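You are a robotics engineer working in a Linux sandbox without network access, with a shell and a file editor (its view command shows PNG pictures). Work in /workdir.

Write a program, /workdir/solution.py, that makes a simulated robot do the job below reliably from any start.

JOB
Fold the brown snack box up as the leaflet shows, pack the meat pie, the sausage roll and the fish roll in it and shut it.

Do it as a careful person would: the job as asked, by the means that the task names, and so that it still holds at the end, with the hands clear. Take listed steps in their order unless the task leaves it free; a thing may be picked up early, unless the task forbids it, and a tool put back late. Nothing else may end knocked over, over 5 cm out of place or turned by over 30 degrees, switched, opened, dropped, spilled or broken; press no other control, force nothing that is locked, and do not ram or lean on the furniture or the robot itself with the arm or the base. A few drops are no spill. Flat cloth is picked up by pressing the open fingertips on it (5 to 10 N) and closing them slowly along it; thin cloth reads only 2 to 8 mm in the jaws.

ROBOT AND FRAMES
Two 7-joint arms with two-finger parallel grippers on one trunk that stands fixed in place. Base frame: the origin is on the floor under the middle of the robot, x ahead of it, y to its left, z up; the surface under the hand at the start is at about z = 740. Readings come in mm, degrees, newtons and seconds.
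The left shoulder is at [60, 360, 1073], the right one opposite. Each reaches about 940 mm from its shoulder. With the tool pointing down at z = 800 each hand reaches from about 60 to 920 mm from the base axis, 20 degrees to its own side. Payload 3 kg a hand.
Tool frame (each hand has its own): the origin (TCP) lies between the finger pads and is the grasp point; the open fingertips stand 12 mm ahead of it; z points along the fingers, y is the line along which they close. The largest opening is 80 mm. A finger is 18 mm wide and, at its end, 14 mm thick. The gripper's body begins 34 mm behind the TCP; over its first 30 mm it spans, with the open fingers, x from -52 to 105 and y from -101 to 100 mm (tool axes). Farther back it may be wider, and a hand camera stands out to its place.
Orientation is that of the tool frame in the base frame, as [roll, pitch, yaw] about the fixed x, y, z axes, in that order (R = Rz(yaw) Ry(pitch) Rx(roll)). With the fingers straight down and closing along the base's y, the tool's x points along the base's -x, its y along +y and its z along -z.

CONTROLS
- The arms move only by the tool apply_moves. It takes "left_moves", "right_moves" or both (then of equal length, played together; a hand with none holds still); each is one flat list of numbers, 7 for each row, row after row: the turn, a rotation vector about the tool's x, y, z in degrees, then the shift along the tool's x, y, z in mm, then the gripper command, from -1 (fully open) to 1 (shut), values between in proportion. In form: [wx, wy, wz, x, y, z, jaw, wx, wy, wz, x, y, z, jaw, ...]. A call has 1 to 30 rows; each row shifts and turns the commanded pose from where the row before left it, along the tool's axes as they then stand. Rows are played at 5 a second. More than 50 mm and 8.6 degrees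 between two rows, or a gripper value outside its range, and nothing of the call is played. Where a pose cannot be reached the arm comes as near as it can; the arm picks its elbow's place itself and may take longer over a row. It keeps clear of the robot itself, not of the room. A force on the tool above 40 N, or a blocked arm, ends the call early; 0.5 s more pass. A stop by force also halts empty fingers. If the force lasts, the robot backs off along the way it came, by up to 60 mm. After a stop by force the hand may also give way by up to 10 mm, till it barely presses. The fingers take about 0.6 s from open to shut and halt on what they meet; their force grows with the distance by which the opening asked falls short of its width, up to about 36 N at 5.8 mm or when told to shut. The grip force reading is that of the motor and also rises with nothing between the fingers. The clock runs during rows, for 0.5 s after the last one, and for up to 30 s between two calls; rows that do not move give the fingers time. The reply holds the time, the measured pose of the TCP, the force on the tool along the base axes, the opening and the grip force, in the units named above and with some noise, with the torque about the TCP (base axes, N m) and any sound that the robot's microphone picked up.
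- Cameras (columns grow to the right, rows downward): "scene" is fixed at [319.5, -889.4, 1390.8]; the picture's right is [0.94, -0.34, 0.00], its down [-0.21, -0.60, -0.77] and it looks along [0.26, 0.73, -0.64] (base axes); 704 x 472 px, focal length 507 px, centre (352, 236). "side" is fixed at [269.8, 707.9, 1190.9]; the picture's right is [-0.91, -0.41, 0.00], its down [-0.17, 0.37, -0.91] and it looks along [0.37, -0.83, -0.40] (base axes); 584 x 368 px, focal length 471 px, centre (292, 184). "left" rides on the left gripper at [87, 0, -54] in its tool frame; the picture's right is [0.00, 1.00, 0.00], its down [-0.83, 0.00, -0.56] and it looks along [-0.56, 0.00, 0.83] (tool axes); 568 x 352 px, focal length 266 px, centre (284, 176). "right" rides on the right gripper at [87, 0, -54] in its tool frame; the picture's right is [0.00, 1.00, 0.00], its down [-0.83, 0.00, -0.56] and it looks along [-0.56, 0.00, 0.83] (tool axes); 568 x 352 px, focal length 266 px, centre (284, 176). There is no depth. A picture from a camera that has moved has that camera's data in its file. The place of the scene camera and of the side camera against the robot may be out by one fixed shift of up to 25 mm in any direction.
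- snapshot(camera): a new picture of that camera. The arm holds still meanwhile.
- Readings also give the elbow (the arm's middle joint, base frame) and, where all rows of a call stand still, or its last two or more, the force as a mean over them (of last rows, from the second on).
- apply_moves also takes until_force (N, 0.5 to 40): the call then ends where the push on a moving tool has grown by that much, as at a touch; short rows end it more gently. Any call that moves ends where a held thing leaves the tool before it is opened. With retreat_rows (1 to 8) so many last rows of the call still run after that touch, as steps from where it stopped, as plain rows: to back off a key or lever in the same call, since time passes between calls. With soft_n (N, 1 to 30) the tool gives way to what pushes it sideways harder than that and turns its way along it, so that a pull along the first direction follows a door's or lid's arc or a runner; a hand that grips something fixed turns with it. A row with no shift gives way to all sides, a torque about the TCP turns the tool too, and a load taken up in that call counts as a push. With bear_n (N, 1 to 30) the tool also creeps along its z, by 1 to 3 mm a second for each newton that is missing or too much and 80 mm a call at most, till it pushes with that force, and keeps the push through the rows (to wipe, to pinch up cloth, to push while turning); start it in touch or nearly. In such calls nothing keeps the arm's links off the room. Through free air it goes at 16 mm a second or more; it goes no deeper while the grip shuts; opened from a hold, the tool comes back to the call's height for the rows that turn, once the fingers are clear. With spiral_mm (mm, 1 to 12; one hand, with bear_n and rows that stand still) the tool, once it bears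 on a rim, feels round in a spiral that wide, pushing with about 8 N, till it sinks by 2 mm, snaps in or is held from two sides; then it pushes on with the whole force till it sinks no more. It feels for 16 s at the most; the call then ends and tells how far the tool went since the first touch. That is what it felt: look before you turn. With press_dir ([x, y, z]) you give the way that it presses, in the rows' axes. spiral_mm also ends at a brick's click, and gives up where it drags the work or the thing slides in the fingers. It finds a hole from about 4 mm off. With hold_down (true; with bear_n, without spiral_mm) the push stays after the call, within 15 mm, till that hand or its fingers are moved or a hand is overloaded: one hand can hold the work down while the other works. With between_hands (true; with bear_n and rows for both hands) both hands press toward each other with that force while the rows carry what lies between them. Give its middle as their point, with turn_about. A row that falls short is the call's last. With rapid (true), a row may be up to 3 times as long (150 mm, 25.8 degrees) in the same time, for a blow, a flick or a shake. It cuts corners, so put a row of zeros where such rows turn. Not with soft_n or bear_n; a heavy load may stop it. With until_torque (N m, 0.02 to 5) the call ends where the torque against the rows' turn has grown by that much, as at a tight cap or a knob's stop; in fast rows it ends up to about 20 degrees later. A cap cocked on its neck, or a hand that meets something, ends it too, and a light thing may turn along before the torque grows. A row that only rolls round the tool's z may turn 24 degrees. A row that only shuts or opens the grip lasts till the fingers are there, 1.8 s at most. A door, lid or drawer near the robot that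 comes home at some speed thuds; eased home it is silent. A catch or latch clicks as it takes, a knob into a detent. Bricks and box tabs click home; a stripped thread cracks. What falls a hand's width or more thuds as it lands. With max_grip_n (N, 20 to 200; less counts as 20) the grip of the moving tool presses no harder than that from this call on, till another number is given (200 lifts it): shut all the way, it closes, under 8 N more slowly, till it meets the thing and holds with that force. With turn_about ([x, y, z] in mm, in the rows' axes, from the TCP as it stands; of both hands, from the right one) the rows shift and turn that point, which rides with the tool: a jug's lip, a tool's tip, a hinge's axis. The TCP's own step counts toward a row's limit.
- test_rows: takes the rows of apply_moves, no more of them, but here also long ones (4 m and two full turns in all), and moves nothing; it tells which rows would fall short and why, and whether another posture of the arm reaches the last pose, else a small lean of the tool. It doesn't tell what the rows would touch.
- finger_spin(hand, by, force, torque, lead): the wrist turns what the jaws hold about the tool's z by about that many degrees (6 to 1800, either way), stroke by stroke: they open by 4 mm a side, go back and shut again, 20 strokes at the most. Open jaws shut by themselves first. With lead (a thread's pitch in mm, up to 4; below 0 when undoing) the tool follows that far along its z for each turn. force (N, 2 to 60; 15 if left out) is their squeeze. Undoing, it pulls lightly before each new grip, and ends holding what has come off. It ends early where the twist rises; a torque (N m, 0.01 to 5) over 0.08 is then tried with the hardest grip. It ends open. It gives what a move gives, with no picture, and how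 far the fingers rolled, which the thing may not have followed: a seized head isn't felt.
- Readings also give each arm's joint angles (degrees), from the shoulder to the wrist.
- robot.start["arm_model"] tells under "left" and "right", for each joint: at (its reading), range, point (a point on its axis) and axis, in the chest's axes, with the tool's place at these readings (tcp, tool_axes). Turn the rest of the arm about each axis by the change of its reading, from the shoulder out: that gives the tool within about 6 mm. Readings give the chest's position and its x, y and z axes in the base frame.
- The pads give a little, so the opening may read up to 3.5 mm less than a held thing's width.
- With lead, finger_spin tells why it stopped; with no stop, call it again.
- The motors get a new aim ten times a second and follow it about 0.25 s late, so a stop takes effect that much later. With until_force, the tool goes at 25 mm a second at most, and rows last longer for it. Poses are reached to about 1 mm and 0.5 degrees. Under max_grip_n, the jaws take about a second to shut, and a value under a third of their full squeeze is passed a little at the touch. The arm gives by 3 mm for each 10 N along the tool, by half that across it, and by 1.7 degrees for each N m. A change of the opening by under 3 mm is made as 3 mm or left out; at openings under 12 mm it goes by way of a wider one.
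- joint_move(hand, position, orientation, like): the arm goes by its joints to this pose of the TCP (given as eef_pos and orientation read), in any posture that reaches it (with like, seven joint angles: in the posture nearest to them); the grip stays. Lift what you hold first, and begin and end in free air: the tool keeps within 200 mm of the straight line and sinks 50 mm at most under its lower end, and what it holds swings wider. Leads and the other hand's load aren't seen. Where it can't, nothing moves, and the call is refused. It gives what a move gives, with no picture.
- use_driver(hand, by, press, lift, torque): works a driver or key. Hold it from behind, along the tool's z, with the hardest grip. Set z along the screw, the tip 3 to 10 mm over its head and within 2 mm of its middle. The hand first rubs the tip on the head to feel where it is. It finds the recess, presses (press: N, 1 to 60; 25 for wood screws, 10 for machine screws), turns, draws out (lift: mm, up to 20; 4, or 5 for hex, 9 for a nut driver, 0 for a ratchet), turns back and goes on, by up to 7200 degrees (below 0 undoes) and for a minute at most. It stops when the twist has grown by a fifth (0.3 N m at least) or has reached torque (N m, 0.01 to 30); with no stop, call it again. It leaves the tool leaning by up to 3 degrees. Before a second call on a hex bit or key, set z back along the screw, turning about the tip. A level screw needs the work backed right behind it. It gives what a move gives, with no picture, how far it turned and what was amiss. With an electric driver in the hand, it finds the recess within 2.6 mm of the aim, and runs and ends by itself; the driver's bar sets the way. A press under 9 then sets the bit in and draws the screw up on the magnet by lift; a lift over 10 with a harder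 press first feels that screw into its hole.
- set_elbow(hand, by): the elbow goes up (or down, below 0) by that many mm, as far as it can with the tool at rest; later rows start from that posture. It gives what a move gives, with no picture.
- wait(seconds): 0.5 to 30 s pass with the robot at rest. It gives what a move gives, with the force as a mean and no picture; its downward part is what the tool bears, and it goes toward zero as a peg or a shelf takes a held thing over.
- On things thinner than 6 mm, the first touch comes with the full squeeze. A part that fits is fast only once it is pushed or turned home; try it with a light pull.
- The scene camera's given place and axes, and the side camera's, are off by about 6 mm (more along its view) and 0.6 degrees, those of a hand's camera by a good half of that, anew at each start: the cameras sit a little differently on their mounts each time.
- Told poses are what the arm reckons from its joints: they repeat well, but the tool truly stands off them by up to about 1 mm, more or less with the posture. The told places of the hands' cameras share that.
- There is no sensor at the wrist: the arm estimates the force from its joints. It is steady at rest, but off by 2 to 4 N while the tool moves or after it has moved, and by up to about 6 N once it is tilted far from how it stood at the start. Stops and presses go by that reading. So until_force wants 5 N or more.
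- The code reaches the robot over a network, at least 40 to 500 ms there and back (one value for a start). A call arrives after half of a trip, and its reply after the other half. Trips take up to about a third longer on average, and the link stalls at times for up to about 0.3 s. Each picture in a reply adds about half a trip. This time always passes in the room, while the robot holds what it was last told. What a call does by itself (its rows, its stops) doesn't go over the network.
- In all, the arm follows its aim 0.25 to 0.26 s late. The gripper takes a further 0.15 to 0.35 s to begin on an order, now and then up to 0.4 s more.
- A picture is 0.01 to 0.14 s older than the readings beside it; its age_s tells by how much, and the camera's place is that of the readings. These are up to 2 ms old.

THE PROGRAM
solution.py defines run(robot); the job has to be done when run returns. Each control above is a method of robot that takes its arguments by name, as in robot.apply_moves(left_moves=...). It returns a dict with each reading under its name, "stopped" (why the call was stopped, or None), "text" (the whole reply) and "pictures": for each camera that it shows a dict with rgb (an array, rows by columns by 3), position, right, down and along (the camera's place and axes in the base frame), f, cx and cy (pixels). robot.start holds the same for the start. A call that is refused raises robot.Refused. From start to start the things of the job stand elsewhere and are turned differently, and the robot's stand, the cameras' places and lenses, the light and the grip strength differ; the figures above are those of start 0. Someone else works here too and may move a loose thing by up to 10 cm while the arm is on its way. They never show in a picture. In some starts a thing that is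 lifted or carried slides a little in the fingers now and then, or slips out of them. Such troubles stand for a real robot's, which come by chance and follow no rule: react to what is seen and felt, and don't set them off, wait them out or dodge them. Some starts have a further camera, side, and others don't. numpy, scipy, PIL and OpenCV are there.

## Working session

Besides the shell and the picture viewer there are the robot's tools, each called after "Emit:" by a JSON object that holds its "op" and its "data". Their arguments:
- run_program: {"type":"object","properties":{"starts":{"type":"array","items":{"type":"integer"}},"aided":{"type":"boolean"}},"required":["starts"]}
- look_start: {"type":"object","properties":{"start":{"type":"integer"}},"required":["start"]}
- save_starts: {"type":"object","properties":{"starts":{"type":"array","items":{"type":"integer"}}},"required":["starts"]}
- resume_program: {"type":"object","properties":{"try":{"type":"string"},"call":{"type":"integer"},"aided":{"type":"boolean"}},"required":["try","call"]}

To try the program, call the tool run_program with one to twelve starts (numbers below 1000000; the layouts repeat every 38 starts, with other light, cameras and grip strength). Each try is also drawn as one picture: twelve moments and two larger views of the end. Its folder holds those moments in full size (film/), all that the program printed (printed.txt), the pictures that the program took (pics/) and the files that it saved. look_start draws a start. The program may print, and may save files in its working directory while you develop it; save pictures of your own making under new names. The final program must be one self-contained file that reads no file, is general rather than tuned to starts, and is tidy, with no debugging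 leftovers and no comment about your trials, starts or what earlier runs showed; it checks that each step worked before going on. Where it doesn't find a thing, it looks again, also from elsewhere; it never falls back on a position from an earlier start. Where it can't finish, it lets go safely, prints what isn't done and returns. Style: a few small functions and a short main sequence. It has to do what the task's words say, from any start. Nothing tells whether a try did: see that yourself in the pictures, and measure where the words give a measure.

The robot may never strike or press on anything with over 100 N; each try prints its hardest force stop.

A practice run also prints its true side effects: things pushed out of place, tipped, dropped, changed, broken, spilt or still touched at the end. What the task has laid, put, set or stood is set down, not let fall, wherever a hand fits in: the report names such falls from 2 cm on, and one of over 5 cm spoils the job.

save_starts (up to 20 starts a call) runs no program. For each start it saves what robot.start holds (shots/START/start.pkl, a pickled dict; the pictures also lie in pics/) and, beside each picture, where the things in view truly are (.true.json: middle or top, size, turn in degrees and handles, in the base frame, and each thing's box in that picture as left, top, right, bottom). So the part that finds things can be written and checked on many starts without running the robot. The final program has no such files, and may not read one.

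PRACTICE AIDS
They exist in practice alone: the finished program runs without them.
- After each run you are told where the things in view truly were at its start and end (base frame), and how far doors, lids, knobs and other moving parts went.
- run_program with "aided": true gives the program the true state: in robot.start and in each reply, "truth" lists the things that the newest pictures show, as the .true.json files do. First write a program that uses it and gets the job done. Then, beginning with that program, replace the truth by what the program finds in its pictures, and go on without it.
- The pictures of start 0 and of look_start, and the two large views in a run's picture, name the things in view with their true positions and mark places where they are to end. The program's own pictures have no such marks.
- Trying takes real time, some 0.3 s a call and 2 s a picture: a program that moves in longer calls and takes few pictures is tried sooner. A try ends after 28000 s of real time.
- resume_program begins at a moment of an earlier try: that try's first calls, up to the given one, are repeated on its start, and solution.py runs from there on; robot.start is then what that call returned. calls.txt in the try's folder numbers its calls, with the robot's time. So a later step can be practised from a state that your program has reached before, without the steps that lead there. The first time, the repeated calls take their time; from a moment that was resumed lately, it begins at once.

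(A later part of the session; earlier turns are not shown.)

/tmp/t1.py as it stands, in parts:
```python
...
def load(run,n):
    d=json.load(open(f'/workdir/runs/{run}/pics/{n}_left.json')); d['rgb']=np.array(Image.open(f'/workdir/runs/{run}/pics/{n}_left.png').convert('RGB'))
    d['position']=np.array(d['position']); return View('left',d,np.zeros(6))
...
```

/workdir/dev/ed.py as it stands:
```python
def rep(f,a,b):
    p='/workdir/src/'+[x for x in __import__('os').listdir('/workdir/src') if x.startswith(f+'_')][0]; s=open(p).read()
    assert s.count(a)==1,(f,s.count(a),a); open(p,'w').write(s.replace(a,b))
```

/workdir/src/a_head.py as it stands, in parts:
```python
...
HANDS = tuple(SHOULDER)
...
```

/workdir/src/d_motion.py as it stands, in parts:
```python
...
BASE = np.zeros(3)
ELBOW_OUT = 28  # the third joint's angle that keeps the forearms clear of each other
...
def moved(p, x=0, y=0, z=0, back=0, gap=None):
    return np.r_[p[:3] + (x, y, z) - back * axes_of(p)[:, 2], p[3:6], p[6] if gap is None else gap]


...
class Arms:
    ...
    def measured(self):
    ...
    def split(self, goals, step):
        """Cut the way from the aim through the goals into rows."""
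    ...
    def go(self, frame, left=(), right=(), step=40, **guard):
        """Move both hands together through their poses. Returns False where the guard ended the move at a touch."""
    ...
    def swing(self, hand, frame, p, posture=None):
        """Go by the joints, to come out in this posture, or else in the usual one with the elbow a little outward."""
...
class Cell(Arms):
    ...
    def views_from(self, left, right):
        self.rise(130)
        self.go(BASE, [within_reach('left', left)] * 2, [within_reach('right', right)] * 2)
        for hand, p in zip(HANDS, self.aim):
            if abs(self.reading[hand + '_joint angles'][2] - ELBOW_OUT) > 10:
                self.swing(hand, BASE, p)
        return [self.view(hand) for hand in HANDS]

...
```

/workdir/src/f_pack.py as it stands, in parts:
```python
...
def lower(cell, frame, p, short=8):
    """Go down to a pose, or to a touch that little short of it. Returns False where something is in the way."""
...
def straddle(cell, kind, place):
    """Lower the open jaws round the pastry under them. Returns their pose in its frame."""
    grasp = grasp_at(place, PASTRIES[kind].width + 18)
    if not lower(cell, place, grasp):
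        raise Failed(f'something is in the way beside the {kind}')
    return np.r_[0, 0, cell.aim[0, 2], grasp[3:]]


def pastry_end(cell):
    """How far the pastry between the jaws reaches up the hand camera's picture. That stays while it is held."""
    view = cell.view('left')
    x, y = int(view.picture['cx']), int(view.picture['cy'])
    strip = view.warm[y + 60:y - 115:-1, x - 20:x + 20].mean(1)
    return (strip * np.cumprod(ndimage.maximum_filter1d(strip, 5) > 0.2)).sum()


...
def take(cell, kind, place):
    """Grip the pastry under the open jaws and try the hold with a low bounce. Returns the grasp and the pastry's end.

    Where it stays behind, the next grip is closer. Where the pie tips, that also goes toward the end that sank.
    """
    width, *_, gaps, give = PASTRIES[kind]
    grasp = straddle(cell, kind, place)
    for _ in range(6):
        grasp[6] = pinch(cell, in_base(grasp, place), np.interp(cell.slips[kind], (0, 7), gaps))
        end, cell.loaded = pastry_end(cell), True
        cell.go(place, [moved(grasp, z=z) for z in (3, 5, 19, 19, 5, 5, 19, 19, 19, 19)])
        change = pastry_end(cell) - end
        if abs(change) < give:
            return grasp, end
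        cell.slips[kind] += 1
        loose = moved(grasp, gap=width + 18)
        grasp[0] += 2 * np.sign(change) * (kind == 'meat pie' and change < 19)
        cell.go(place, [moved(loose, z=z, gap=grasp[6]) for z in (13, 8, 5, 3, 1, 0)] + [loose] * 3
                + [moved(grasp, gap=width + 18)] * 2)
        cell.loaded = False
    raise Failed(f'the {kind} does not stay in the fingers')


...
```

Emit:
{"op": "resume_program", "data": {"try": "134_start120", "call": 119, "aided": true}}

```text
start 120: the program ran to its end; ended at 238 s after 16 calls; force stops 0; side effects: none; picture: runs/136_start120/film.png
truly, at the start (base frame, mm): brown snack box middle [640.0, -184.0, 741.0], turned 176.0 degrees; meat pie middle [544.0, 131.0, 753.0], turned 65.0 degrees; brown snack box inside top [640.0, -186.0, 743.0], turned 176.0 degrees; sausage roll middle [818.0, 57.0, 753.0], turned -96.0 degrees; fish roll middle [671.0, 144.0, 752.0], turned 16.0 degrees; brown snack box right side middle [523.0, -176.0, 741.0], turned to 0.0 degrees (shut 90.0, open 0.0); brown snack box right back ear middle [514.0, -298.0, 741.0], turned to 0.0 degrees (shut 90.0, open 0.0); brown snack box back wall middle [632.0, -307.0, 741.0], turned to -0.0 degrees (shut 90.0, open 0.0); brown snack box right front ear middle [531.0, -54.0, 741.0], turned to -0.0 degrees (shut 90.0, open 0.0); brown snack box right lid wing middle [515.0, -421.0, 741.0], turned to 0.0 degrees (shut 90.0, open 0.0); brown snack box lid middle [623.0, -425.0, 741.0], turned to 0.0 degrees (shut 90.0, open 0.0); brown snack box front wall middle [649.0, -61.0, 741.0], turned to -0.0 degrees (shut 90.0, open 0.0); brown snack box wall top middle [651.0, -31.0, 741.0], turned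 to -0.0 degrees (shut 90.0, open 0.0); brown snack box inner wall middle [653.0, -2.0, 741.0], turned to -0.0 degrees (shut 90.0, open 0.0); brown snack box left side middle [758.0, -193.0, 741.0], turned to 0.0 degrees (shut 90.0, open 0.0); brown snack box left back ear middle [749.0, -315.0, 741.0], turned to 0.0 degrees (shut 90.0, open 0.0)
truly, at the end (base frame, mm): brown snack box middle [550.0, -112.0, 742.0], turned 178.0 degrees; meat pie middle [544.0, 277.0, 753.0], turned 90.0 degrees; brown snack box inside top [550.0, -114.0, 743.0], turned 178.0 degrees; sausage roll middle [808.0, 215.0, 753.0], turned -90.0 degrees; fish roll middle [676.0, 262.0, 752.0], turned -90.0 degrees; brown snack box right front ear middle [437.0, 15.0, 742.0], turned to 0.0 degrees (shut 90.0, open 0.0); brown snack box wall top middle [556.0, 41.0, 742.0], turned to -0.1 degrees (shut 90.0, open 0.0); brown snack box front wall middle [555.0, 11.0, 742.0], turned to 0.0 degrees (shut 90.0, open 0.0); brown snack box inner wall middle [557.0, 70.0, 741.0], turned to 0.1 degrees (shut 90.0, open 0.0); brown snack box lid middle [540.0, -353.0, 741.0], turned to -0.0 degrees (shut 90.0, open 0.0); brown snack box lid flap middle [535.0, -467.0, 742.0], turned to 0.1 degrees (shut 90.0, open 0.0); brown snack box right side middle [432.0, -107.0, 742.0], turned to 0.0 degrees (shut 90.0, open 0.0); brown snack box left lid wing middle [648.0, -361.0, 742.0], turned to 0.1 degrees (shut 90.0, open 0.0); brown snack box right lid wing middle [432.0, -352.0, 742.0], turned to 0.0 degrees (shut 90.0, open 0.0); brown snack box back wall middle [545.0, -235.0, 741.0], turned to 0.0 degrees (shut 90.0, open 0.0); brown snack box left back ear middle [663.0, -240.0, 742.0], turned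 to 0.0 degrees (shut 90.0, open 0.0)
truly, parts that move: brown snack box right side turns from 90 (shut) to 0 (open) degrees: 0 at the start, 0 to 0 on the way, 0 at the end; brown snack box right back ear turns from 90 (shut) to 0 (open) degrees: 0 at the start, 0 to 0 on the way, 0 at the end; brown snack box back wall turns from 90 (shut) to 0 (open) degrees: -0 at the start, -0 to -0 on the way, 0 at the end; brown snack box right front ear turns from 90 (shut) to 0 (open) degrees: -0 at the start, -0 to -0 on the way, 0 at the end; brown snack box right lid wing turns from 90 (shut) to 0 (open) degrees: 0 at the start, 0 to 0 on the way, 0 at the end; brown snack box lid turns from 90 (shut) to 0 (open) degrees: 0 at the start, 0 to 0 on the way, -0 at the end; brown snack box front wall turns from 90 (shut) to 0 (open) degrees: -0 at the start, -0 to -0 on the way, 0 at the end; brown snack box wall top turns from 90 (shut) to 0 (open) degrees: -0 at the start, -0.1 to -0 on the way, -0.1 at the end
as is high L [-0.41 -2.07  0.27 -0.25 -0.4   0.07] R [-1.99 -0.21  1.49  0.19 -0.19  0.41] [-34.0, -23.3, 90.6, 164.0, 28.4, 3.9, 33.1]
as is outside L [ 0.1  -1.17  0.27 -0.05 -0.4   0.03] R [-2.79 -0.71  1.96  0.19 -0.19  0.41] [-96.4, -37.2, 151.4, 156.7, 13.9, -22.1, 50.3]
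as is home L [ 0.11 -0.01 -0.6  -0.15 -0.4  -0.08] R [ 0.13  0.16 -0.2   0.05 -0.08  0.5 ] [-22.4, -3.1, 18.5, 132.9, 1.2, 50.5, -92.5]
 swing left [[-0.02  0.29  0.   -0.25 -0.4   0.02]
 [-0.05  0.46 -0.1  -0.05 -0.08  0.4 ]]
 swing right [[-0.02  0.29  0.1  -0.25 -0.4   0.02]
 [ 0.69 -0.23 -0.1  -0.05 -0.01 -0.3 ]]
clock: 216.0
left_eef_pos: [454.9, 41.5, 972.1]
left_orientation: [180.0, 0.4, 87.6]
left_force: [-0.9, 1.4, 0.2]
left_wrist_torque: [-0.22, -0.15, -0.01]
left_opening: 79.5
left_finger_force: 0.1
left_joint angles: [8.6, 0.8, 30.2, 133.7, -0.1, 45.4, -53.5]
left_elbow: [128.1, 308.0, 1388.1]
right_eef_pos: [559.3, -393.3, 1001.9]
right_orientation: [-179.7, 0.0, -92.2]
right_force: [-1.3, 0.7, -1.1]
right_wrist_torque: [0.0, -0.01, 0.04]
right_opening: 80.0
right_finger_force: 0.1
right_joint angles: [-22.4, -3.4, 18.5, 133.4, 1.4, 49.6, -92.6]
right_elbow: [125.0, -358.0, 1392.9]
chest position: [0.1, 0.1, 1073.0]
chest axes: [[1.0, 0.0, 0.0001], [0.0, 1.0, 0.0], [-0.0001, 0.0, 1.0]]
requested high L [-0.06 -0.29  0.25 -0.17 -0.01 -0.17] R [-0.22  0.21 -0.38  0.03 -0.08  0.  ] [-35.4, -22.3, 90.3, 164.4, 21.0, 2.4, 38.7]
requested outside L [-0.16 -0.07  0.15 -0.07  0.09 -0.19] R [-0.32  0.31  0.09  0.03 -0.08  0.  ] [-94.4, -38.7, 148.4, 156.5, 8.6, -22.3, 55.7]
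requested home L [ 0.31  0.29 -0.3   0.25  0.1  -0.1 ] R [-0.57  0.02  0.1   0.05  0.2  -0.01] [-20.5, -3.4, 16.6, 133.3, 1.5, 49.9, -92.8]
swing left [[ 0.31  0.39 -0.4   0.15  0.1  -0.1 ]
 [-0.55  0.2  -0.1  -0.05  0.1  -0.1 ]]
swing right [[0.  0.  0.  0.  0.  0. ]
 [0.  0.  0.1 0.  0.  0. ]]
measured high L [-1.23 -1.31  0.66 -0.24 -0.09  0.15] R [-0.06 -0.67  0.45  0.05  0.01 -0.3 ] [-34.6, -21.8, 88.3, 165.0, 15.5, 1.8, 42.9]
measured outside L [-1.12 -0.81  0.46 -0.14 -0.09  0.13] R [ 0.3   0.13 -0.2  -0.12  0.04 -0.1 ] [-93.0, -39.3, 146.1, 156.6, 4.2, -22.5, 59.9]
measured home L [-0.59 -0.77  0.3   0.05 -0.2  -0.09] R [ 0.13 -0.1   0.3   0.05  0.1  -0.  ] [-17.6, -3.3, 13.7, 133.2, 1.1, 50.0, -92.5]
```

```bash
cd /workdir; cat dev/ed.py; grep -n "self.aim\[k, :6\]" -A2 src/*.py; grep -n "ELBOW_OUT" src/*.py; grep -n "def take(" src/*.py; python - <<'E'
import glob, json
for d in sorted(glob.glob('/workdir/runs/134_*')):
    zs=[json.load(open(f))['position'][2] for f in sorted(glob.glob(d+'/pics/*_left.json'))]
    lifts=[i for i,z in enumerate(zs) if 822<z<833 and 800<zs[i-1]<815]
    failed=[i for i in lifts if 800<zs[i+1]<815]
    calls=[l.split()[3] for l in open(d+'/calls.txt') if l[0].isdigit()]
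    s=''.join(c[0] for c in calls[:26])
    print(d[-8:], len(lifts), len(failed), s)
E
```

```text
def rep(f,a,b):
    p='/workdir/src/'+[x for x in __import__('os').listdir('/workdir/src') if x.startswith(f+'_')][0]; s=open(p).read()
    assert s.count(a)==1,(f,s.count(a),a); open(p,'w').write(s.replace(a,b))
src/d_motion.py:121:        self.aim[k, :6] = p[:6]
src/d_motion.py-122-        self.aim = self.measured()
src/d_motion.py-123-
src/d_motion.py:7:ELBOW_OUT = 28  # the third joint's angle that keeps the forearms clear of each other
src/d_motion.py:117:            posture = bearing - ELBOW_OUT, stoop, ELBOW_OUT, 135 - stoop, -stoop / 2, 50, bearing - side * p[3]
src/d_motion.py:183:            if abs(self.reading[hand + '_joint angles'][2] - ELBOW_OUT) > 10:
src/f_pack.py:165:def take(cell, kind, place):
start108 6 1 aajjssaajssaajjssaajssaasa
start109 6 1 aajjssaajssaajjssaajjssaas
start110 4 0 aajjssaajssaajjssaajjssaas
start111 10 4 aajjssaajssaajssaajssaasas
start112 5 0 aajjssaajjssaajjssaajjssaa
start113 6 0 aajjssaajssaajjssaajjssaas
start114 6 1 aajjssaajssaajssaajssaasas
start115 10 4 aajjssaajssaajssaajssaasas
start120 9 3 aajjssaajssaajssaajssaasas
start130 14 8 aajjssaajssaajssaajssaasas
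start142 6 1 aajjssaajssaajjssaajssaasa
start145 6 1 aajjssaajssaajjssaajjssaas
```

```bash
cd /workdir; python - <<'E'
exec(open('/workdir/dev/ed.py').read())
rep('d','''        self.aim[k, :6] = p[:6]
        self.aim = self.measured()
''','''        self.aim[k, :6] = p[:6]
''')
rep('d','''        for hand, p in zip(HANDS, self.aim):
            if abs(self.reading[hand + '_joint angles'][2] - ELBOW_OUT) > 10:
                self.swing(hand, BASE, p)
''','''        for hand, p in zip(HANDS, self.aim):
            self.swing(hand, BASE, p)  # rows are relative; this also ties the aim to the base frame again
''')
rep('f','''        cell.go(place, [moved(grasp, z=z) for z in (3, 5, 19, 19, 5, 5, 19, 19, 19, 19)])
        change = pastry_end(cell) - end
        if abs(change) < give:
            return grasp, end
        cell.slips[kind] += 1
        loose = moved(grasp, gap=width + 18)
        grasp[0] += 2 * np.sign(change) * (kind == 'meat pie' and change < 19)
        cell.go(place, [moved(loose, z=z, gap=grasp[6]) for z in (13, 8, 5, 3, 1, 0)] + [loose] * 3
                + [moved(grasp, gap=width + 18)] * 2)
        cell.loaded = False
''','''        for heights in ((3, 5, 19, 19), (5, 5, 19, 19, 19)):
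            cell.go(place, [moved(grasp, z=z) for z in heights])
            change = pastry_end(cell) - end
            if abs(change) >= give:
                break
        else:
            return grasp, end
        cell.slips[kind] += 1
        lower(cell, place, grasp, 19)
        cell.loaded = False
        cell.go(BASE, [moved(cell.aim[0], gap=width + 18)] * 3)
        grasp[0] += 2 * np.sign(change) * (kind == 'meat pie' and change < 19)
        cell.go(place, [moved(grasp, gap=width + 18)] * 2)
''')
E
sed -n 160,195p src/f_pack.py; python mk.py last="fold up the near side" tries=3 verbose=1
```

```text
    eased = cell.reading['left_opening'] - 1.25
    cell.go(BASE, [moved(grasp, z=1, gap=eased - 1.2)] + [moved(grasp, z=z, gap=eased) for z in (0, 1, 0)])
    return eased


def take(cell, kind, place):
    """Grip the pastry under the open jaws and try the hold with a low bounce. Returns the grasp and the pastry's end.

    Where it stays behind, the next grip is closer. Where the pie tips, that also goes toward the end that sank.
    """
    width, *_, gaps, give = PASTRIES[kind]
    grasp = straddle(cell, kind, place)
    for _ in range(6):
        grasp[6] = pinch(cell, in_base(grasp, place), np.interp(cell.slips[kind], (0, 7), gaps))
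        end, cell.loaded = pastry_end(cell), True
        for heights in ((3, 5, 19, 19), (5, 5, 19, 19, 19)):
            cell.go(place, [moved(grasp, z=z) for z in heights])
            change = pastry_end(cell) - end
            if abs(change) >= give:
                break
        else:
            return grasp, end
        cell.slips[kind] += 1
        lower(cell, place, grasp, 19)
        cell.loaded = False
        cell.go(BASE, [moved(cell.aim[0], gap=width + 18)] * 3)
        grasp[0] += 2 * np.sign(change) * (kind == 'meat pie' and change < 19)
        cell.go(place, [moved(grasp, gap=width + 18)] * 2)
    raise Failed(f'the {kind} does not stay in the fingers')


def glide(start, end, pace):
    """Steps that ease off from the start and in to the end."""
    rows = 4 + int(np.max(np.abs(end - start) / pace))
    return [start + share * (end - start) for share in np.sin(np.linspace(0, np.pi / 2, rows)[1:]) ** 2]

1320 lines
```

```bash
cd /workdir; python - <<'E'
exec(open('/workdir/dev/ed.py').read())
rep('f','lower(cell, place, grasp, 19)','lower(cell, place, grasp)')
E
python mk.py last="fold up the near side" tries=3 verbose=1
```

```text
1320 lines
```

Emit:
{"op": "run_program", "data": {"starts": [120,130,111], "aided": true}}

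```text
start 120: the program ran to its end; ended at 192 s after 113 calls; force stops 0; side effects: none; picture: runs/137_start120/film.png
truly, at the start (base frame, mm): brown snack box middle [640.0, -184.0, 741.0], turned 176.0 degrees; meat pie middle [544.0, 131.0, 753.0], turned 65.0 degrees; brown snack box inside top [640.0, -186.0, 743.0], turned 176.0 degrees; sausage roll middle [818.0, 57.0, 753.0], turned -96.0 degrees; fish roll middle [671.0, 144.0, 752.0], turned 16.0 degrees; brown snack box right side middle [523.0, -176.0, 741.0], turned to 0.0 degrees (shut 90.0, open 0.0); brown snack box right back ear middle [514.0, -298.0, 741.0], turned to 0.0 degrees (shut 90.0, open 0.0); brown snack box back wall middle [632.0, -307.0, 741.0], turned to -0.0 degrees (shut 90.0, open 0.0); brown snack box right front ear middle [531.0, -54.0, 741.0], turned to -0.0 degrees (shut 90.0, open 0.0); brown snack box right lid wing middle [515.0, -421.0, 741.0], turned to 0.0 degrees (shut 90.0, open 0.0); brown snack box lid middle [623.0, -425.0, 741.0], turned to 0.0 degrees (shut 90.0, open 0.0); brown snack box front wall middle [649.0, -61.0, 741.0], turned to -0.0 degrees (shut 90.0, open 0.0); brown snack box wall top middle [651.0, -31.0, 741.0], turned to -0.0 degrees (shut 90.0, open 0.0); brown snack box inner wall middle [653.0, -2.0, 741.0], turned to -0.0 degrees (shut 90.0, open 0.0); brown snack box left side middle [758.0, -193.0, 741.0], turned to 0.0 degrees (shut 90.0, open 0.0); brown snack box left back ear middle [749.0, -315.0, 741.0], turned to 0.0 degrees (shut 90.0, open 0.0)
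truly, at the end (base frame, mm): brown snack box middle [544.0, -117.0, 742.0], turned -178.0 degrees; meat pie middle [544.0, 276.0, 753.0], turned 90.0 degrees; brown snack box inside top [544.0, -119.0, 743.0], turned -178.0 degrees; sausage roll middle [808.0, 216.0, 753.0], turned -90.0 degrees; fish roll middle [664.0, 262.0, 752.0], turned -90.0 degrees; brown snack box right front ear middle [433.0, -3.0, 768.0], turned to -33.5 degrees (shut 90.0, open 0.0); brown snack box wall top middle [540.0, 36.0, 742.0], turned to -0.1 degrees (shut 90.0, open 0.0); brown snack box inner wall middle [539.0, 65.0, 742.0], turned to 0.1 degrees (shut 90.0, open 0.0); brown snack box front wall middle [540.0, 6.0, 742.0], turned to 0.1 degrees (shut 90.0, open 0.0); brown snack box right side middle [452.0, -120.0, 768.0], turned to 89.4 degrees (shut 90.0, open 0.0); brown snack box lid middle [550.0, -359.0, 741.0], turned to 0.0 degrees (shut 90.0, open 0.0); brown snack box lid flap middle [553.0, -472.0, 742.0], turned to 0.1 degrees (shut 90.0, open 0.0); brown snack box left lid wing middle [658.0, -359.0, 742.0], turned to 0.0 degrees (shut 90.0, open 0.0); brown snack box right lid wing middle [442.0, -365.0, 742.0], turned to 0.0 degrees (shut 90.0, open 0.0); brown snack box back wall middle [547.0, -241.0, 742.0], turned to -0.0 degrees (shut 90.0, open 0.0); brown snack box right back ear middle [439.0, -238.0, 768.0], turned to -33.5 degrees (shut 90.0, open 0.0)
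truly, parts that move: brown snack box right side turns from 90 (shut) to 0 (open) degrees: 0 at the start, 0 to 157.4 on the way, 89.4 at the end; brown snack box right back ear turns from 90 (shut) to 0 (open) degrees: 0 at the start, -66.4 to 0 on the way, -33.5 at the end; brown snack box back wall turns from 90 (shut) to 0 (open) degrees: -0 at the start, -0 to 0.1 on the way, -0 at the end; brown snack box right front ear turns from 90 (shut) to 0 (open) degrees: -0 at the start, -66.5 to 0.5 on the way, -33.5 at the end; brown snack box right lid wing turns from 90 (shut) to 0 (open) degrees: 0 at the start, 0 to 0 on the way, 0 at the end; brown snack box lid turns from 90 (shut) to 0 (open) degrees: 0 at the start, 0 to 0 on the way, 0 at the end; brown snack box front wall turns from 90 (shut) to 0 (open) degrees: -0 at the start, -0 to 1 on the way, 0.1 at the end; brown snack box wall top turns from 90 (shut) to 0 (open) degrees: -0 at the start, -0.1 to -0 on the way, -0.1 at the end

start 130: the program ran to its end; ended at 258 s after 138 calls; force stops 0; side effects: none; picture: runs/137_start130/film.png
truly, at the start (base frame, mm): brown snack box middle [600.0, -291.0, 741.0], turned 178.0 degrees; meat pie middle [760.0, 27.0, 753.0], turned -25.0 degrees; brown snack box inside top [600.0, -292.0, 743.0], turned 178.0 degrees; sausage roll middle [566.0, 8.0, 753.0], turned -50.0 degrees; fish roll middle [707.0, 197.0, 752.0], turned -75.0 degrees; brown snack box back wall middle [595.0, -414.0, 741.0], turned to -0.0 degrees (shut 90.0, open 0.0); brown snack box left side middle [718.0, -295.0, 741.0], turned to 0.0 degrees (shut 90.0, open 0.0); brown snack box left back ear middle [713.0, -418.0, 741.0], turned to 0.0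 degrees (shut 90.0, open 0.0); brown snack box right side middle [482.0, -286.0, 741.0], turned to 0.0 degrees (shut 90.0, open 0.0); brown snack box right back ear middle [477.0, -408.0, 741.0], turned to 0.0 degrees (shut 90.0, open 0.0); brown snack box front wall middle [605.0, -167.0, 741.0], turned to -0.0 degrees (shut 90.0, open 0.0); brown snack box lid middle [590.0, -532.0, 741.0], turned to 0.0 degrees (shut 90.0, open 0.0); brown snack box wall top middle [606.0, -138.0, 741.0], turned to -0.0 degrees (shut 90.0, open 0.0); brown snack box left front ear middle [723.0, -173.0, 741.0], turned to -0.0 degrees (shut 90.0, open 0.0); brown snack box left lid wing middle [698.0, -540.0, 741.0], turned to 0.0 degrees (shut 90.0, open 0.0); brown snack box right front ear middle [487.0, -163.0, 741.0], turned to -0.0 degrees (shut 90.0, open 0.0)
truly, at the end (base frame, mm): brown snack box middle [541.0, -119.0, 742.0], turned -178.0 degrees; meat pie middle [809.0, 229.0, 753.0], turned -90.0 degrees; brown snack box inside top [541.0, -121.0, 743.0], turned -178.0 degrees; sausage roll middle [533.0, 250.0, 753.0], turned -90.0 degrees; fish roll middle [616.0, 251.0, 752.0], turned -90.0 degrees; brown snack box right front ear middle [430.0, -5.0, 768.0], turned to -36.1 degrees (shut 90.0, open 0.0); brown snack box wall top middle [537.0, 34.0, 742.0], turned to -0.1 degrees (shut 90.0, open 0.0); brown snack box inner wall middle [536.0, 63.0, 742.0], turned to 0.1 degrees (shut 90.0, open 0.0); brown snack box front wall middle [538.0, 4.0, 742.0], turned to 0.0 degrees (shut 90.0, open 0.0); brown snack box right side middle [450.0, -122.0, 768.0], turned to 90.7 degrees (shut 90.0, open 0.0); brown snack box lid middle [548.0, -360.0, 741.0], turned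 to 0.0 degrees (shut 90.0, open 0.0); brown snack box lid flap middle [551.0, -474.0, 742.0], turned to 0.1 degrees (shut 90.0, open 0.0); brown snack box left lid wing middle [656.0, -361.0, 742.0], turned to 0.1 degrees (shut 90.0, open 0.0); brown snack box right lid wing middle [440.0, -367.0, 742.0], turned to 0.0 degrees (shut 90.0, open 0.0); brown snack box back wall middle [545.0, -242.0, 742.0], turned to -0.0 degrees (shut 90.0, open 0.0); brown snack box right back ear middle [436.0, -239.0, 768.0], turned to -36.1 degrees (shut 90.0, open 0.0)
truly, parts that move: brown snack box back wall turns from 90 (shut) to 0 (open) degrees: -0 at the start, -0 to 0.1 on the way, -0 at the end; brown snack box left side turns from 90 (shut) to 0 (open) degrees: 0 at the start, 0 to 0.3 on the way, 0.3 at the end; brown snack box left back ear turns from 90 (shut) to 0 (open) degrees: 0 at the start, 0 to 0 on the way, 0 at the end; brown snack box right side turns from 90 (shut) to 0 (open) degrees: 0 at the start, 0 to 158 on the way, 90.7 at the end; brown snack box right back ear turns from 90 (shut) to 0 (open) degrees: 0 at the start, -68.6 to 0 on the way, -36.1 at the end; brown snack box front wall turns from 90 (shut) to 0 (open) degrees: -0 at the start, -0 to 1 on the way, 0 at the end; brown snack box lid turns from 90 (shut) to 0 (open) degrees: 0 at the start, 0 to 0 on the way, 0 at the end; brown snack box wall top turns from 90 (shut) to 0 (open) degrees: -0 at the start, -0.1 to -0 on the way, -0.1 at the end

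start 111: the program ran to its end; ended at 263 s after 169 calls; force stops 0; side effects: none; picture: runs/137_start111/film.png
truly, at the start (base frame, mm): brown snack box middle [633.0, -260.0, 741.0], turned 147.0 degrees; meat pie middle [568.0, 111.0, 753.0], turned -79.0 degrees; brown snack box inside top [632.0, -261.0, 743.0], turned 147.0 degrees; sausage roll middle [712.0, 94.0, 753.0], turned 25.0 degrees; fish roll middle [839.0, 12.0, 752.0], turned 146.0 degrees; brown snack box back wall middle [565.0, -363.0, 741.0], turned to -0.0 degrees (shut 90.0, open 0.0); brown snack box right back ear middle [467.0, -297.0, 741.0], turned to 0.0 degrees (shut 90.0, open 0.0); brown snack box right side middle [534.0, -195.0, 741.0], turned to 0.0 degrees (shut 90.0, open 0.0); brown snack box lid middle [500.0, -461.0, 741.0], turned to 0.0 degrees (shut 90.0, open 0.0); brown snack box left back ear middle [664.0, -427.0, 741.0], turned to 0.0 degrees (shut 90.0, open 0.0); brown snack box right lid wing middle [408.0, -405.0, 741.0], turned to 0.0 degrees (shut 90.0, open 0.0); brown snack box left side middle [731.0, -325.0, 741.0], turned to -0.0 degrees (shut 90.0, open 0.0); brown snack box left lid wing middle [588.0, -524.0, 741.0], turned to 0.0 degrees (shut 90.0, open 0.0); brown snack box front wall middle [701.0, -157.0, 741.0], turned to -0.0 degrees (shut 90.0, open 0.0); brown snack box right front ear middle [602.0, -93.0, 741.0], turned to -0.0 degrees (shut 90.0, open 0.0); brown snack box wall top middle [717.0, -132.0, 741.0], turned to -0.0 degrees (shut 90.0, open 0.0)
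truly, at the end (base frame, mm): brown snack box middle [593.0, -119.0, 741.0], turned -178.0 degrees; meat pie middle [556.0, 252.0, 753.0], turned -90.0 degrees; brown snack box inside top [593.0, -120.0, 743.0], turned -178.0 degrees; sausage roll middle [664.0, 250.0, 753.0], turned -90.0 degrees; fish roll middle [783.0, 251.0, 752.0], turned 90.0 degrees; brown snack box right front ear middle [481.0, -5.0, 768.0], turned to -34.5 degrees (shut 90.0, open 0.0); brown snack box wall top middle [588.0, 34.0, 742.0], turned to -0.1 degrees (shut 90.0, open 0.0); brown snack box inner wall middle [587.0, 64.0, 742.0], turned to 0.1 degrees (shut 90.0, open 0.0); brown snack box front wall middle [589.0, 5.0, 742.0], turned to 0.1 degrees (shut 90.0, open 0.0); brown snack box right side middle [502.0, -122.0, 768.0], turned to 89.6 degrees (shut 90.0, open 0.0); brown snack box lid middle [602.0, -360.0, 741.0], turned to -0.0 degrees (shut 90.0, open 0.0); brown snack box lid flap middle [605.0, -473.0, 742.0], turned to 0.1 degrees (shut 90.0, open 0.0); brown snack box left lid wing middle [709.0, -360.0, 742.0], turned to 0.0 degrees (shut 90.0, open 0.0); brown snack box right lid wing middle [494.0, -367.0, 742.0], turned to 0.0 degrees (shut 90.0, open 0.0); brown snack box back wall middle [598.0, -242.0, 741.0], turned to -0.0 degrees (shut 90.0, open 0.0); brown snack box right back ear middle [489.0, -240.0, 768.0], turned to -34.5 degrees (shut 90.0, open 0.0)
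truly, parts that move: brown snack box back wall turns from 90 (shut) to 0 (open) degrees: -0 at the start, -0 to 0.1 on the way, -0 at the end; brown snack box right back ear turns from 90 (shut) to 0 (open) degrees: 0 at the start, -68 to 0 on the way, -34.5 at the end; brown snack box right side turns from 90 (shut) to 0 (open) degrees: 0 at the start, 0 to 157.8 on the way, 89.6 at the end; brown snack box lid turns from 90 (shut) to 0 (open) degrees: 0 at the start, 0 to 0 on the way, -0 at the end; brown snack box left back ear turns from 90 (shut) to 0 (open) degrees: 0 at the start, 0 to 0 on the way, 0 at the end; brown snack box right lid wing turns from 90 (shut) to 0 (open) degrees: 0 at the start, 0 to 0 on the way, 0 at the end; brown snack box left side turns from 90 (shut) to 0 (open) degrees: -0 at the start, -0 to 1.4 on the way, 1.3 at the end; brown snack box left lid wing turns from 90 (shut) to 0 (open) degrees: 0 at the start, 0 to 0 on the way, 0 at the end
```

```bash
cd /workdir; for s in 120 130 111; do echo == $s; cat runs/137_start$s/printed.txt; grep -E "hold|shut |FAILED|stopped|touch" runs/137_start$s/log.txt | cut -c1-200 | sed 's/| R .*|/|/' | head -44; tail -9 runs/137_start$s/log.txt | cut -c1-170; done
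```

```text
== 120
    shut 29.8 28.5 1.7
    hold 29.8 28.6 1.8 moved 0.4 of 103 ('fish roll', 19.0)
    hold 29.8 28.5 0.9 moved 0.7 of 103 ('fish roll', 18.0)
    [74.9] L -119,308,2,-111,0,0,53 e 0,0,-1 F 0,0,1 52.2/0 q -6,27,-39,-62 | stopped in row 5 (left hand): the held thing left the to
    shut 52.6 52.6 0.9
    hold 52.6 52.6 1.1 moved 0.7 of 82 ('meat pie', 18.0)
    hold 52.6 52.6 1.2 moved 0.0 of 83 ('meat pie', 18.0)
    shut 37.4 36.0 1.4
    hold 37.4 36.0 0.7 moved 0.9 of 91 ('sausage roll', 18.0)
    hold 37.4 36.0 1.4 moved 1.8 of 92 ('sausage roll', 17.0)
    [164.8] L 30,75,10,-180,-12,0,0 e 0,0,0 F -1,2,1 0.0/24 q 6,30,-28,-129 | R -171,5,-13,0,0,-25,0 e 0,0,0 F 2,2,1 0.0/23 q -95,149,8,54 |
    [167.2] L 30,75,0,-180,-12,0,0 e 1,0,4 F -2,3,11 0.0/24 q 7,30,-29,-129 | R -171,5,-13,0,0,-25,0 e 0,0,0 F 2,2,1 0.0/23 q -95,149,8,54 |
    [173.8] L 30,75,0,-180,-12,0,0 e 4,1,5 F 5,3,8 0.0/24 q 7,30,-29,-129 | R -91,5,40,0,0,-25,0 e 0,0,1 F -4,-1,2 0.0/23 q -100,141,1,47 |
    [180.4] L 30,75,0,-180,-12,0,0 e 4,1,5 F 5,3,8 0.0/25 q 7,30,-29,-129 | R -58,5,8,0,0,-25,0 e 1,1,7 F -2,-3,18 0.0/23 q -110,147,-2,48 |
    [181.7] L 30,75,0,-180,-12,0,0 e 4,1,5 F 4,3,8 0.0/24 q 7,30,-29,-129 | R -58,5,8,0,0,-25,0 e 1,1,7 F -2,-3,17 0.0/23 q -110,147,-2,48 |
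    [185.1] L 30,75,0,-180,-12,0,0 e 2,0,5 F 2,5,8 0.0/25 q 7,30,-29,-129 | R -135,5,86,0,0,-25,0 e 1,0,0 F 0,0,0 0.0/23 q -74,122,9,43 |
    [186.5] L 30,75,130,-180,-12,0,0 e 0,0,-1 F -1,2,0 0.0/24 q 0,39,-20,-132 | R -135,5,130,0,0,-25,0 e 0,0,0 F 2,1,-1 0.0/23 q -47,95,14,38 |
    [189.7] L -100,150,220,-90,0,0,80 e 0,0,0 F -1,0,0 80.0/0 q 6,35,0,-50 | R 20,-280,250,90,0,0,80 e 0,-1,0 F 0,2,1 80.0/0 q -20,15,1,-95 |
  [192] look [ 542.9 -117.7    1.7] err [-0.8 -0.3  0.2] n=291 ns=89/89 nfe=-32/-34 nbe=-34/-34 q3 34 24
== 130
    shut 29.8 28.4 1.5
    hold 29.8 28.4 1.8 moved 0.3 of 114 ('fish roll', 19.0)
    hold 29.8 28.4 1.7 moved 1.8 of 114 ('fish roll', 17.0)
    [90.9] L 148,324,2,-22,0,0,53 e 0,0,-1 F -2,0,-2 45.5/10 q 19,12,-13,6 | stopped in row 2 (left hand): the held thing left the t
    shut 52.6 52.8 1.0
    hold 52.6 52.8 1.0 moved 10.8 of 91 ('meat pie', 16.0)
    [103.2] L 150,323,2,-22,0,0,52 e -1,0,0 F -2,1,-3 52.1/2 q 19,12,-13,6 | stopped in row 4 (left hand): the held thing left the t
    shut 52.2 52.1 1.9
    hold 52.1 52.1 1.6 moved 2.7 of 98 ('meat pie', 18.0)
    hold 52.1 52.1 1.5 moved -15.8 of 101 ('meat pie', 15.0)
    [112.7] L 150,323,2,-22,0,0,52 e 0,0,1 F 0,-1,0 52.1/2 q 19,11,-13,6 | stopped in row 2 (left hand): the force on the tool chang
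    [118.6] L 148,324,2,-22,0,0,52 e 0,0,0 F 0,-2,-1 51.2/2 q 19,11,-13,6 | stopped in row 2 (left hand): the held thing left the too
    shut 51.9 51.2 1.5
    hold 51.2 51.2 2.6 moved 0.4 of 92 ('meat pie', 19.0)
    hold 51.2 51.2 1.9 moved -0.0 of 92 ('meat pie', 19.0)
    shut 37.6 37.6 0.5
    hold 37.6 38.0 0.8 moved 10.4 of 96 ('sausage roll', 12.0)
    [162.5] L -45,299,2,-47,0,0,38 e 1,0,3 F 0,0,-1 37.6/1 q 10,25,-32,6 | stopped in row 2 (left hand): the force on the tool chang
    shut 37.4 36.0 0.6
    hold 37.4 36.0 1.1 moved 1.0 of 93 ('sausage roll', 18.0)
    hold 37.4 36.0 1.8 moved 2.4 of 94 ('sausage roll', 16.0)
    [184.8] L -87,540,4,-88,0,0,37 e 1,0,6 F 0,2,-4 36.0/1 q -22,28,-43,-47 | stopped in row 2 (left hand): the force on the tool cha
    [226.8] L 30,75,10,-180,-12,0,0 e 0,1,0 F 0,1,0 0.0/22 q 5,31,-30,-127 | R -171,5,-13,0,0,-25,0 e 0,0,0 F -1,0,4 0.0/24 q -96,151,10,52 |
    [229.4] L 30,75,0,-180,-12,0,0 e 0,0,5 F -3,2,10 0.0/23 q 6,31,-30,-127 | R -171,5,-13,0,0,-25,0 e 0,0,0 F -1,0,4 0.0/24 q -96,151,10,52 |
    [236.4] L 30,75,0,-180,-12,0,0 e 3,0,5 F 4,0,8 0.0/22 q 6,31,-30,-127 | R -91,5,40,0,0,-25,0 e -1,0,1 F -6,0,4 0.0/24 q -100,141,0,48 |
    [243.3] L 30,75,0,-180,-12,0,0 e 3,0,5 F 4,-1,8 0.0/22 q 6,31,-31,-127 | R -58,5,8,0,0,-25,0 e 1,1,7 F -2,-1,21 0.0/24 q -110,147,-4,49 |
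    [244.9] L 30,75,0,-180,-12,0,0 e 3,0,5 F 4,0,8 0.0/23 q 6,31,-31,-127 | R -58,5,8,0,0,-25,0 e 1,1,7 F -2,-1,21 0.0/24 q -110,147,-4,49 |
    [248.6] L 30,75,0,-180,-12,0,0 e 3,0,5 F 3,0,8 0.0/23 q 6,31,-30,-127 | R -135,5,86,0,0,-25,0 e 0,0,0 F 1,0,2 0.0/24 q -73,121,8,44 |
    [250.3] L 30,75,130,-180,-12,0,0 e 0,0,0 F 1,-2,-3 0.0/22 q -3,42,-23,-130 | R -135,5,130,0,0,-25,0 e 1,0,0 F 0,-1,2 0.0/24 q -46,94,13,38 |
    [253.8] L -100,150,220,-90,0,0,80 e 0,1,0 F 0,1,-2 79.9/0 q 3,38,0,-49 | R 20,-280,250,90,0,0,80 e 0,0,-1 F 1,0,0 79.9/0 q -16,12,1,-95 |
  [257] look [ 541.2 -119.1    1.8] err [-0.1  0.3  0.3] n=301 ns=91/91 nfe=-34/-36 nbe=-35/-36 q3 38 24
== 111
    [43.4] L -257,275,2,-45,0,0,53 e 0,0,0 F 1,-1,-1 46.7/9 q 22,4,-5,-49 | stopped in row 3 (left hand): the held thing left the too
    shut 52.6 52.7 0.8
    hold 52.6 52.7 0.9 moved 0.6 of 73 ('meat pie', 19.0)
    hold 52.6 52.7 1.0 moved 0.0 of 74 ('meat pie', 19.0)
    shut 37.4 37.5 0.4
    hold 37.4 37.5 0.9 moved 9.3 of 81 ('sausage roll', 15.0)
    shut 37.4 37.5 0.7
    hold 37.4 37.8 1.5 moved 12.5 of 82 ('sausage roll', 12.0)
    [92.6] L -152,288,2,58,0,0,37 e -1,0,5 F 1,-2,-2 37.8/1 q 17,10,-13,58 | stopped in row 2 (left hand): the force on the tool chan
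    shut 37.4 37.0 0.7
    hold 37.4 37.3 0.8 moved 9.8 of 82 ('sausage roll', 14.0)
    shut 37.0 37.3 0.1
    hold 37.0 37.5 0.6 moved -0.4 of 81 ('sausage roll', 20.0)
    hold 37.0 37.5 0.8 moved 12.3 of 81 ('sausage roll', 13.0)
    shut 36.5 36.7 0.3
    hold 36.5 37.0 0.7 moved 2.9 of 81 ('sausage roll', 18.0)
    hold 36.5 37.3 1.0 moved 1.7 of 84 ('sausage roll', 16.0)
    shut 29.9 28.6 1.3
    hold 29.9 28.6 1.1 moved 0.1 of 106 ('fish roll', 19.0)
    hold 29.9 28.6 1.7 moved 1.4 of 106 ('fish roll', 18.0)
    [235.3] L 30,75,10,-180,-12,0,0 e 0,0,0 F 0,-2,-1 0.0/15 q 6,31,-28,-133 | R -171,5,-13,0,0,-25,0 e -1,0,-1 F -1,0,2 0.0/17 q -106,153,9,46 |
    [237.8] L 30,75,0,-180,-12,0,0 e 1,-1,5 F -1,-1,7 0.0/15 q 6,31,-28,-133 | R -171,5,-13,0,0,-25,0 e 0,0,0 F 0,0,2 0.0/16 q -106,153,9,46 |
    [244.5] L 30,75,0,-180,-12,0,0 e 4,1,5 F 6,0,5 0.0/15 q 6,31,-28,-133 | R -91,5,40,0,0,-25,0 e -1,0,1 F -6,-1,2 0.0/16 q -111,147,2,40 |
    [251.1] L 30,75,0,-180,-12,0,0 e 3,1,4 F 6,0,5 0.0/15 q 6,31,-28,-133 | R -58,5,8,0,0,-25,0 e 1,1,8 F -1,0,18 0.0/16 q -120,153,0,40 |
    [252.4] L 30,75,0,-180,-12,0,0 e 3,1,4 F 6,0,5 0.0/15 q 6,31,-28,-133 | R -58,5,8,0,0,-25,0 e 1,1,8 F -1,0,18 0.0/16 q -120,153,0,40 |
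    [255.8] L 30,75,0,-180,-12,0,0 e 3,1,5 F 4,0,6 0.0/15 q 6,31,-28,-133 | R -135,5,86,0,0,-25,0 e 0,0,0 F 0,0,1 0.0/16 q -90,131,8,38 |
    [257.3] L 30,75,130,-180,-12,0,0 e -1,0,0 F 1,-1,-1 0.0/15 q 0,39,-22,-134 | R -135,5,130,0,0,-25,0 e 0,0,0 F 0,0,1 0.0/16 q -68,108,10,35 |
    [260.5] L -100,150,220,-90,0,0,80 e 0,0,0 F -2,-2,-2 79.7/0 q 7,31,-5,-49 | R 20,-280,250,90,0,0,80 e -1,-1,0 F 0,0,1 79.9/0 q -44,41,-5,-90 |
  [262] look [ 592.9 -119.4    2. ] err [-0.4 -0.7 -0.1] n=291 ns=90/90 nfe=-33/-34 nbe=-36/-34 q3 31 34
```

```bash
cd /workdir; python mk.py final; awk 'length>120' solution.py | wc -l; diff dev/solution_134.py solution.py; cp -r src dev/src_bak_138; cp solution.py dev/solution_138.py
```

```text
1225 lines
0
378d377
<         self.aim = self.measured()
439,440c438
<             if abs(self.reading[hand + '_joint angles'][2] - ELBOW_OUT) > 10:
<                 self.swing(hand, BASE, p)
---
>             self.swing(hand, BASE, p)  # rows are relative; this also ties the aim to the base frame again
984,986c982,987
<         cell.go(place, [moved(grasp, z=z) for z in (3, 5, 19, 19, 5, 5, 19, 19, 19, 19)])
<         change = pastry_end(cell) - end
<         if abs(change) < give:
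---
>         for heights in ((3, 5, 19, 19), (5, 5, 19, 19, 19)):
>             cell.go(place, [moved(grasp, z=z) for z in heights])
>             change = pastry_end(cell) - end
>             if abs(change) >= give:
>                 break
>         else:
989,992c990
<         loose = moved(grasp, gap=width + 18)
<         grasp[0] += 2 * np.sign(change) * (kind == 'meat pie' and change < 19)
<         cell.go(place, [moved(loose, z=z, gap=grasp[6]) for z in (13, 8, 5, 3, 1, 0)] + [loose] * 3
<                 + [moved(grasp, gap=width + 18)] * 2)
---
>         lower(cell, place, grasp)
993a992,994
>         cell.go(BASE, [moved(cell.aim[0], gap=width + 18)] * 3)
>         grasp[0] += 2 * np.sign(change) * (kind == 'meat pie' and change < 19)
>         cell.go(place, [moved(grasp, gap=width + 18)] * 2)
```

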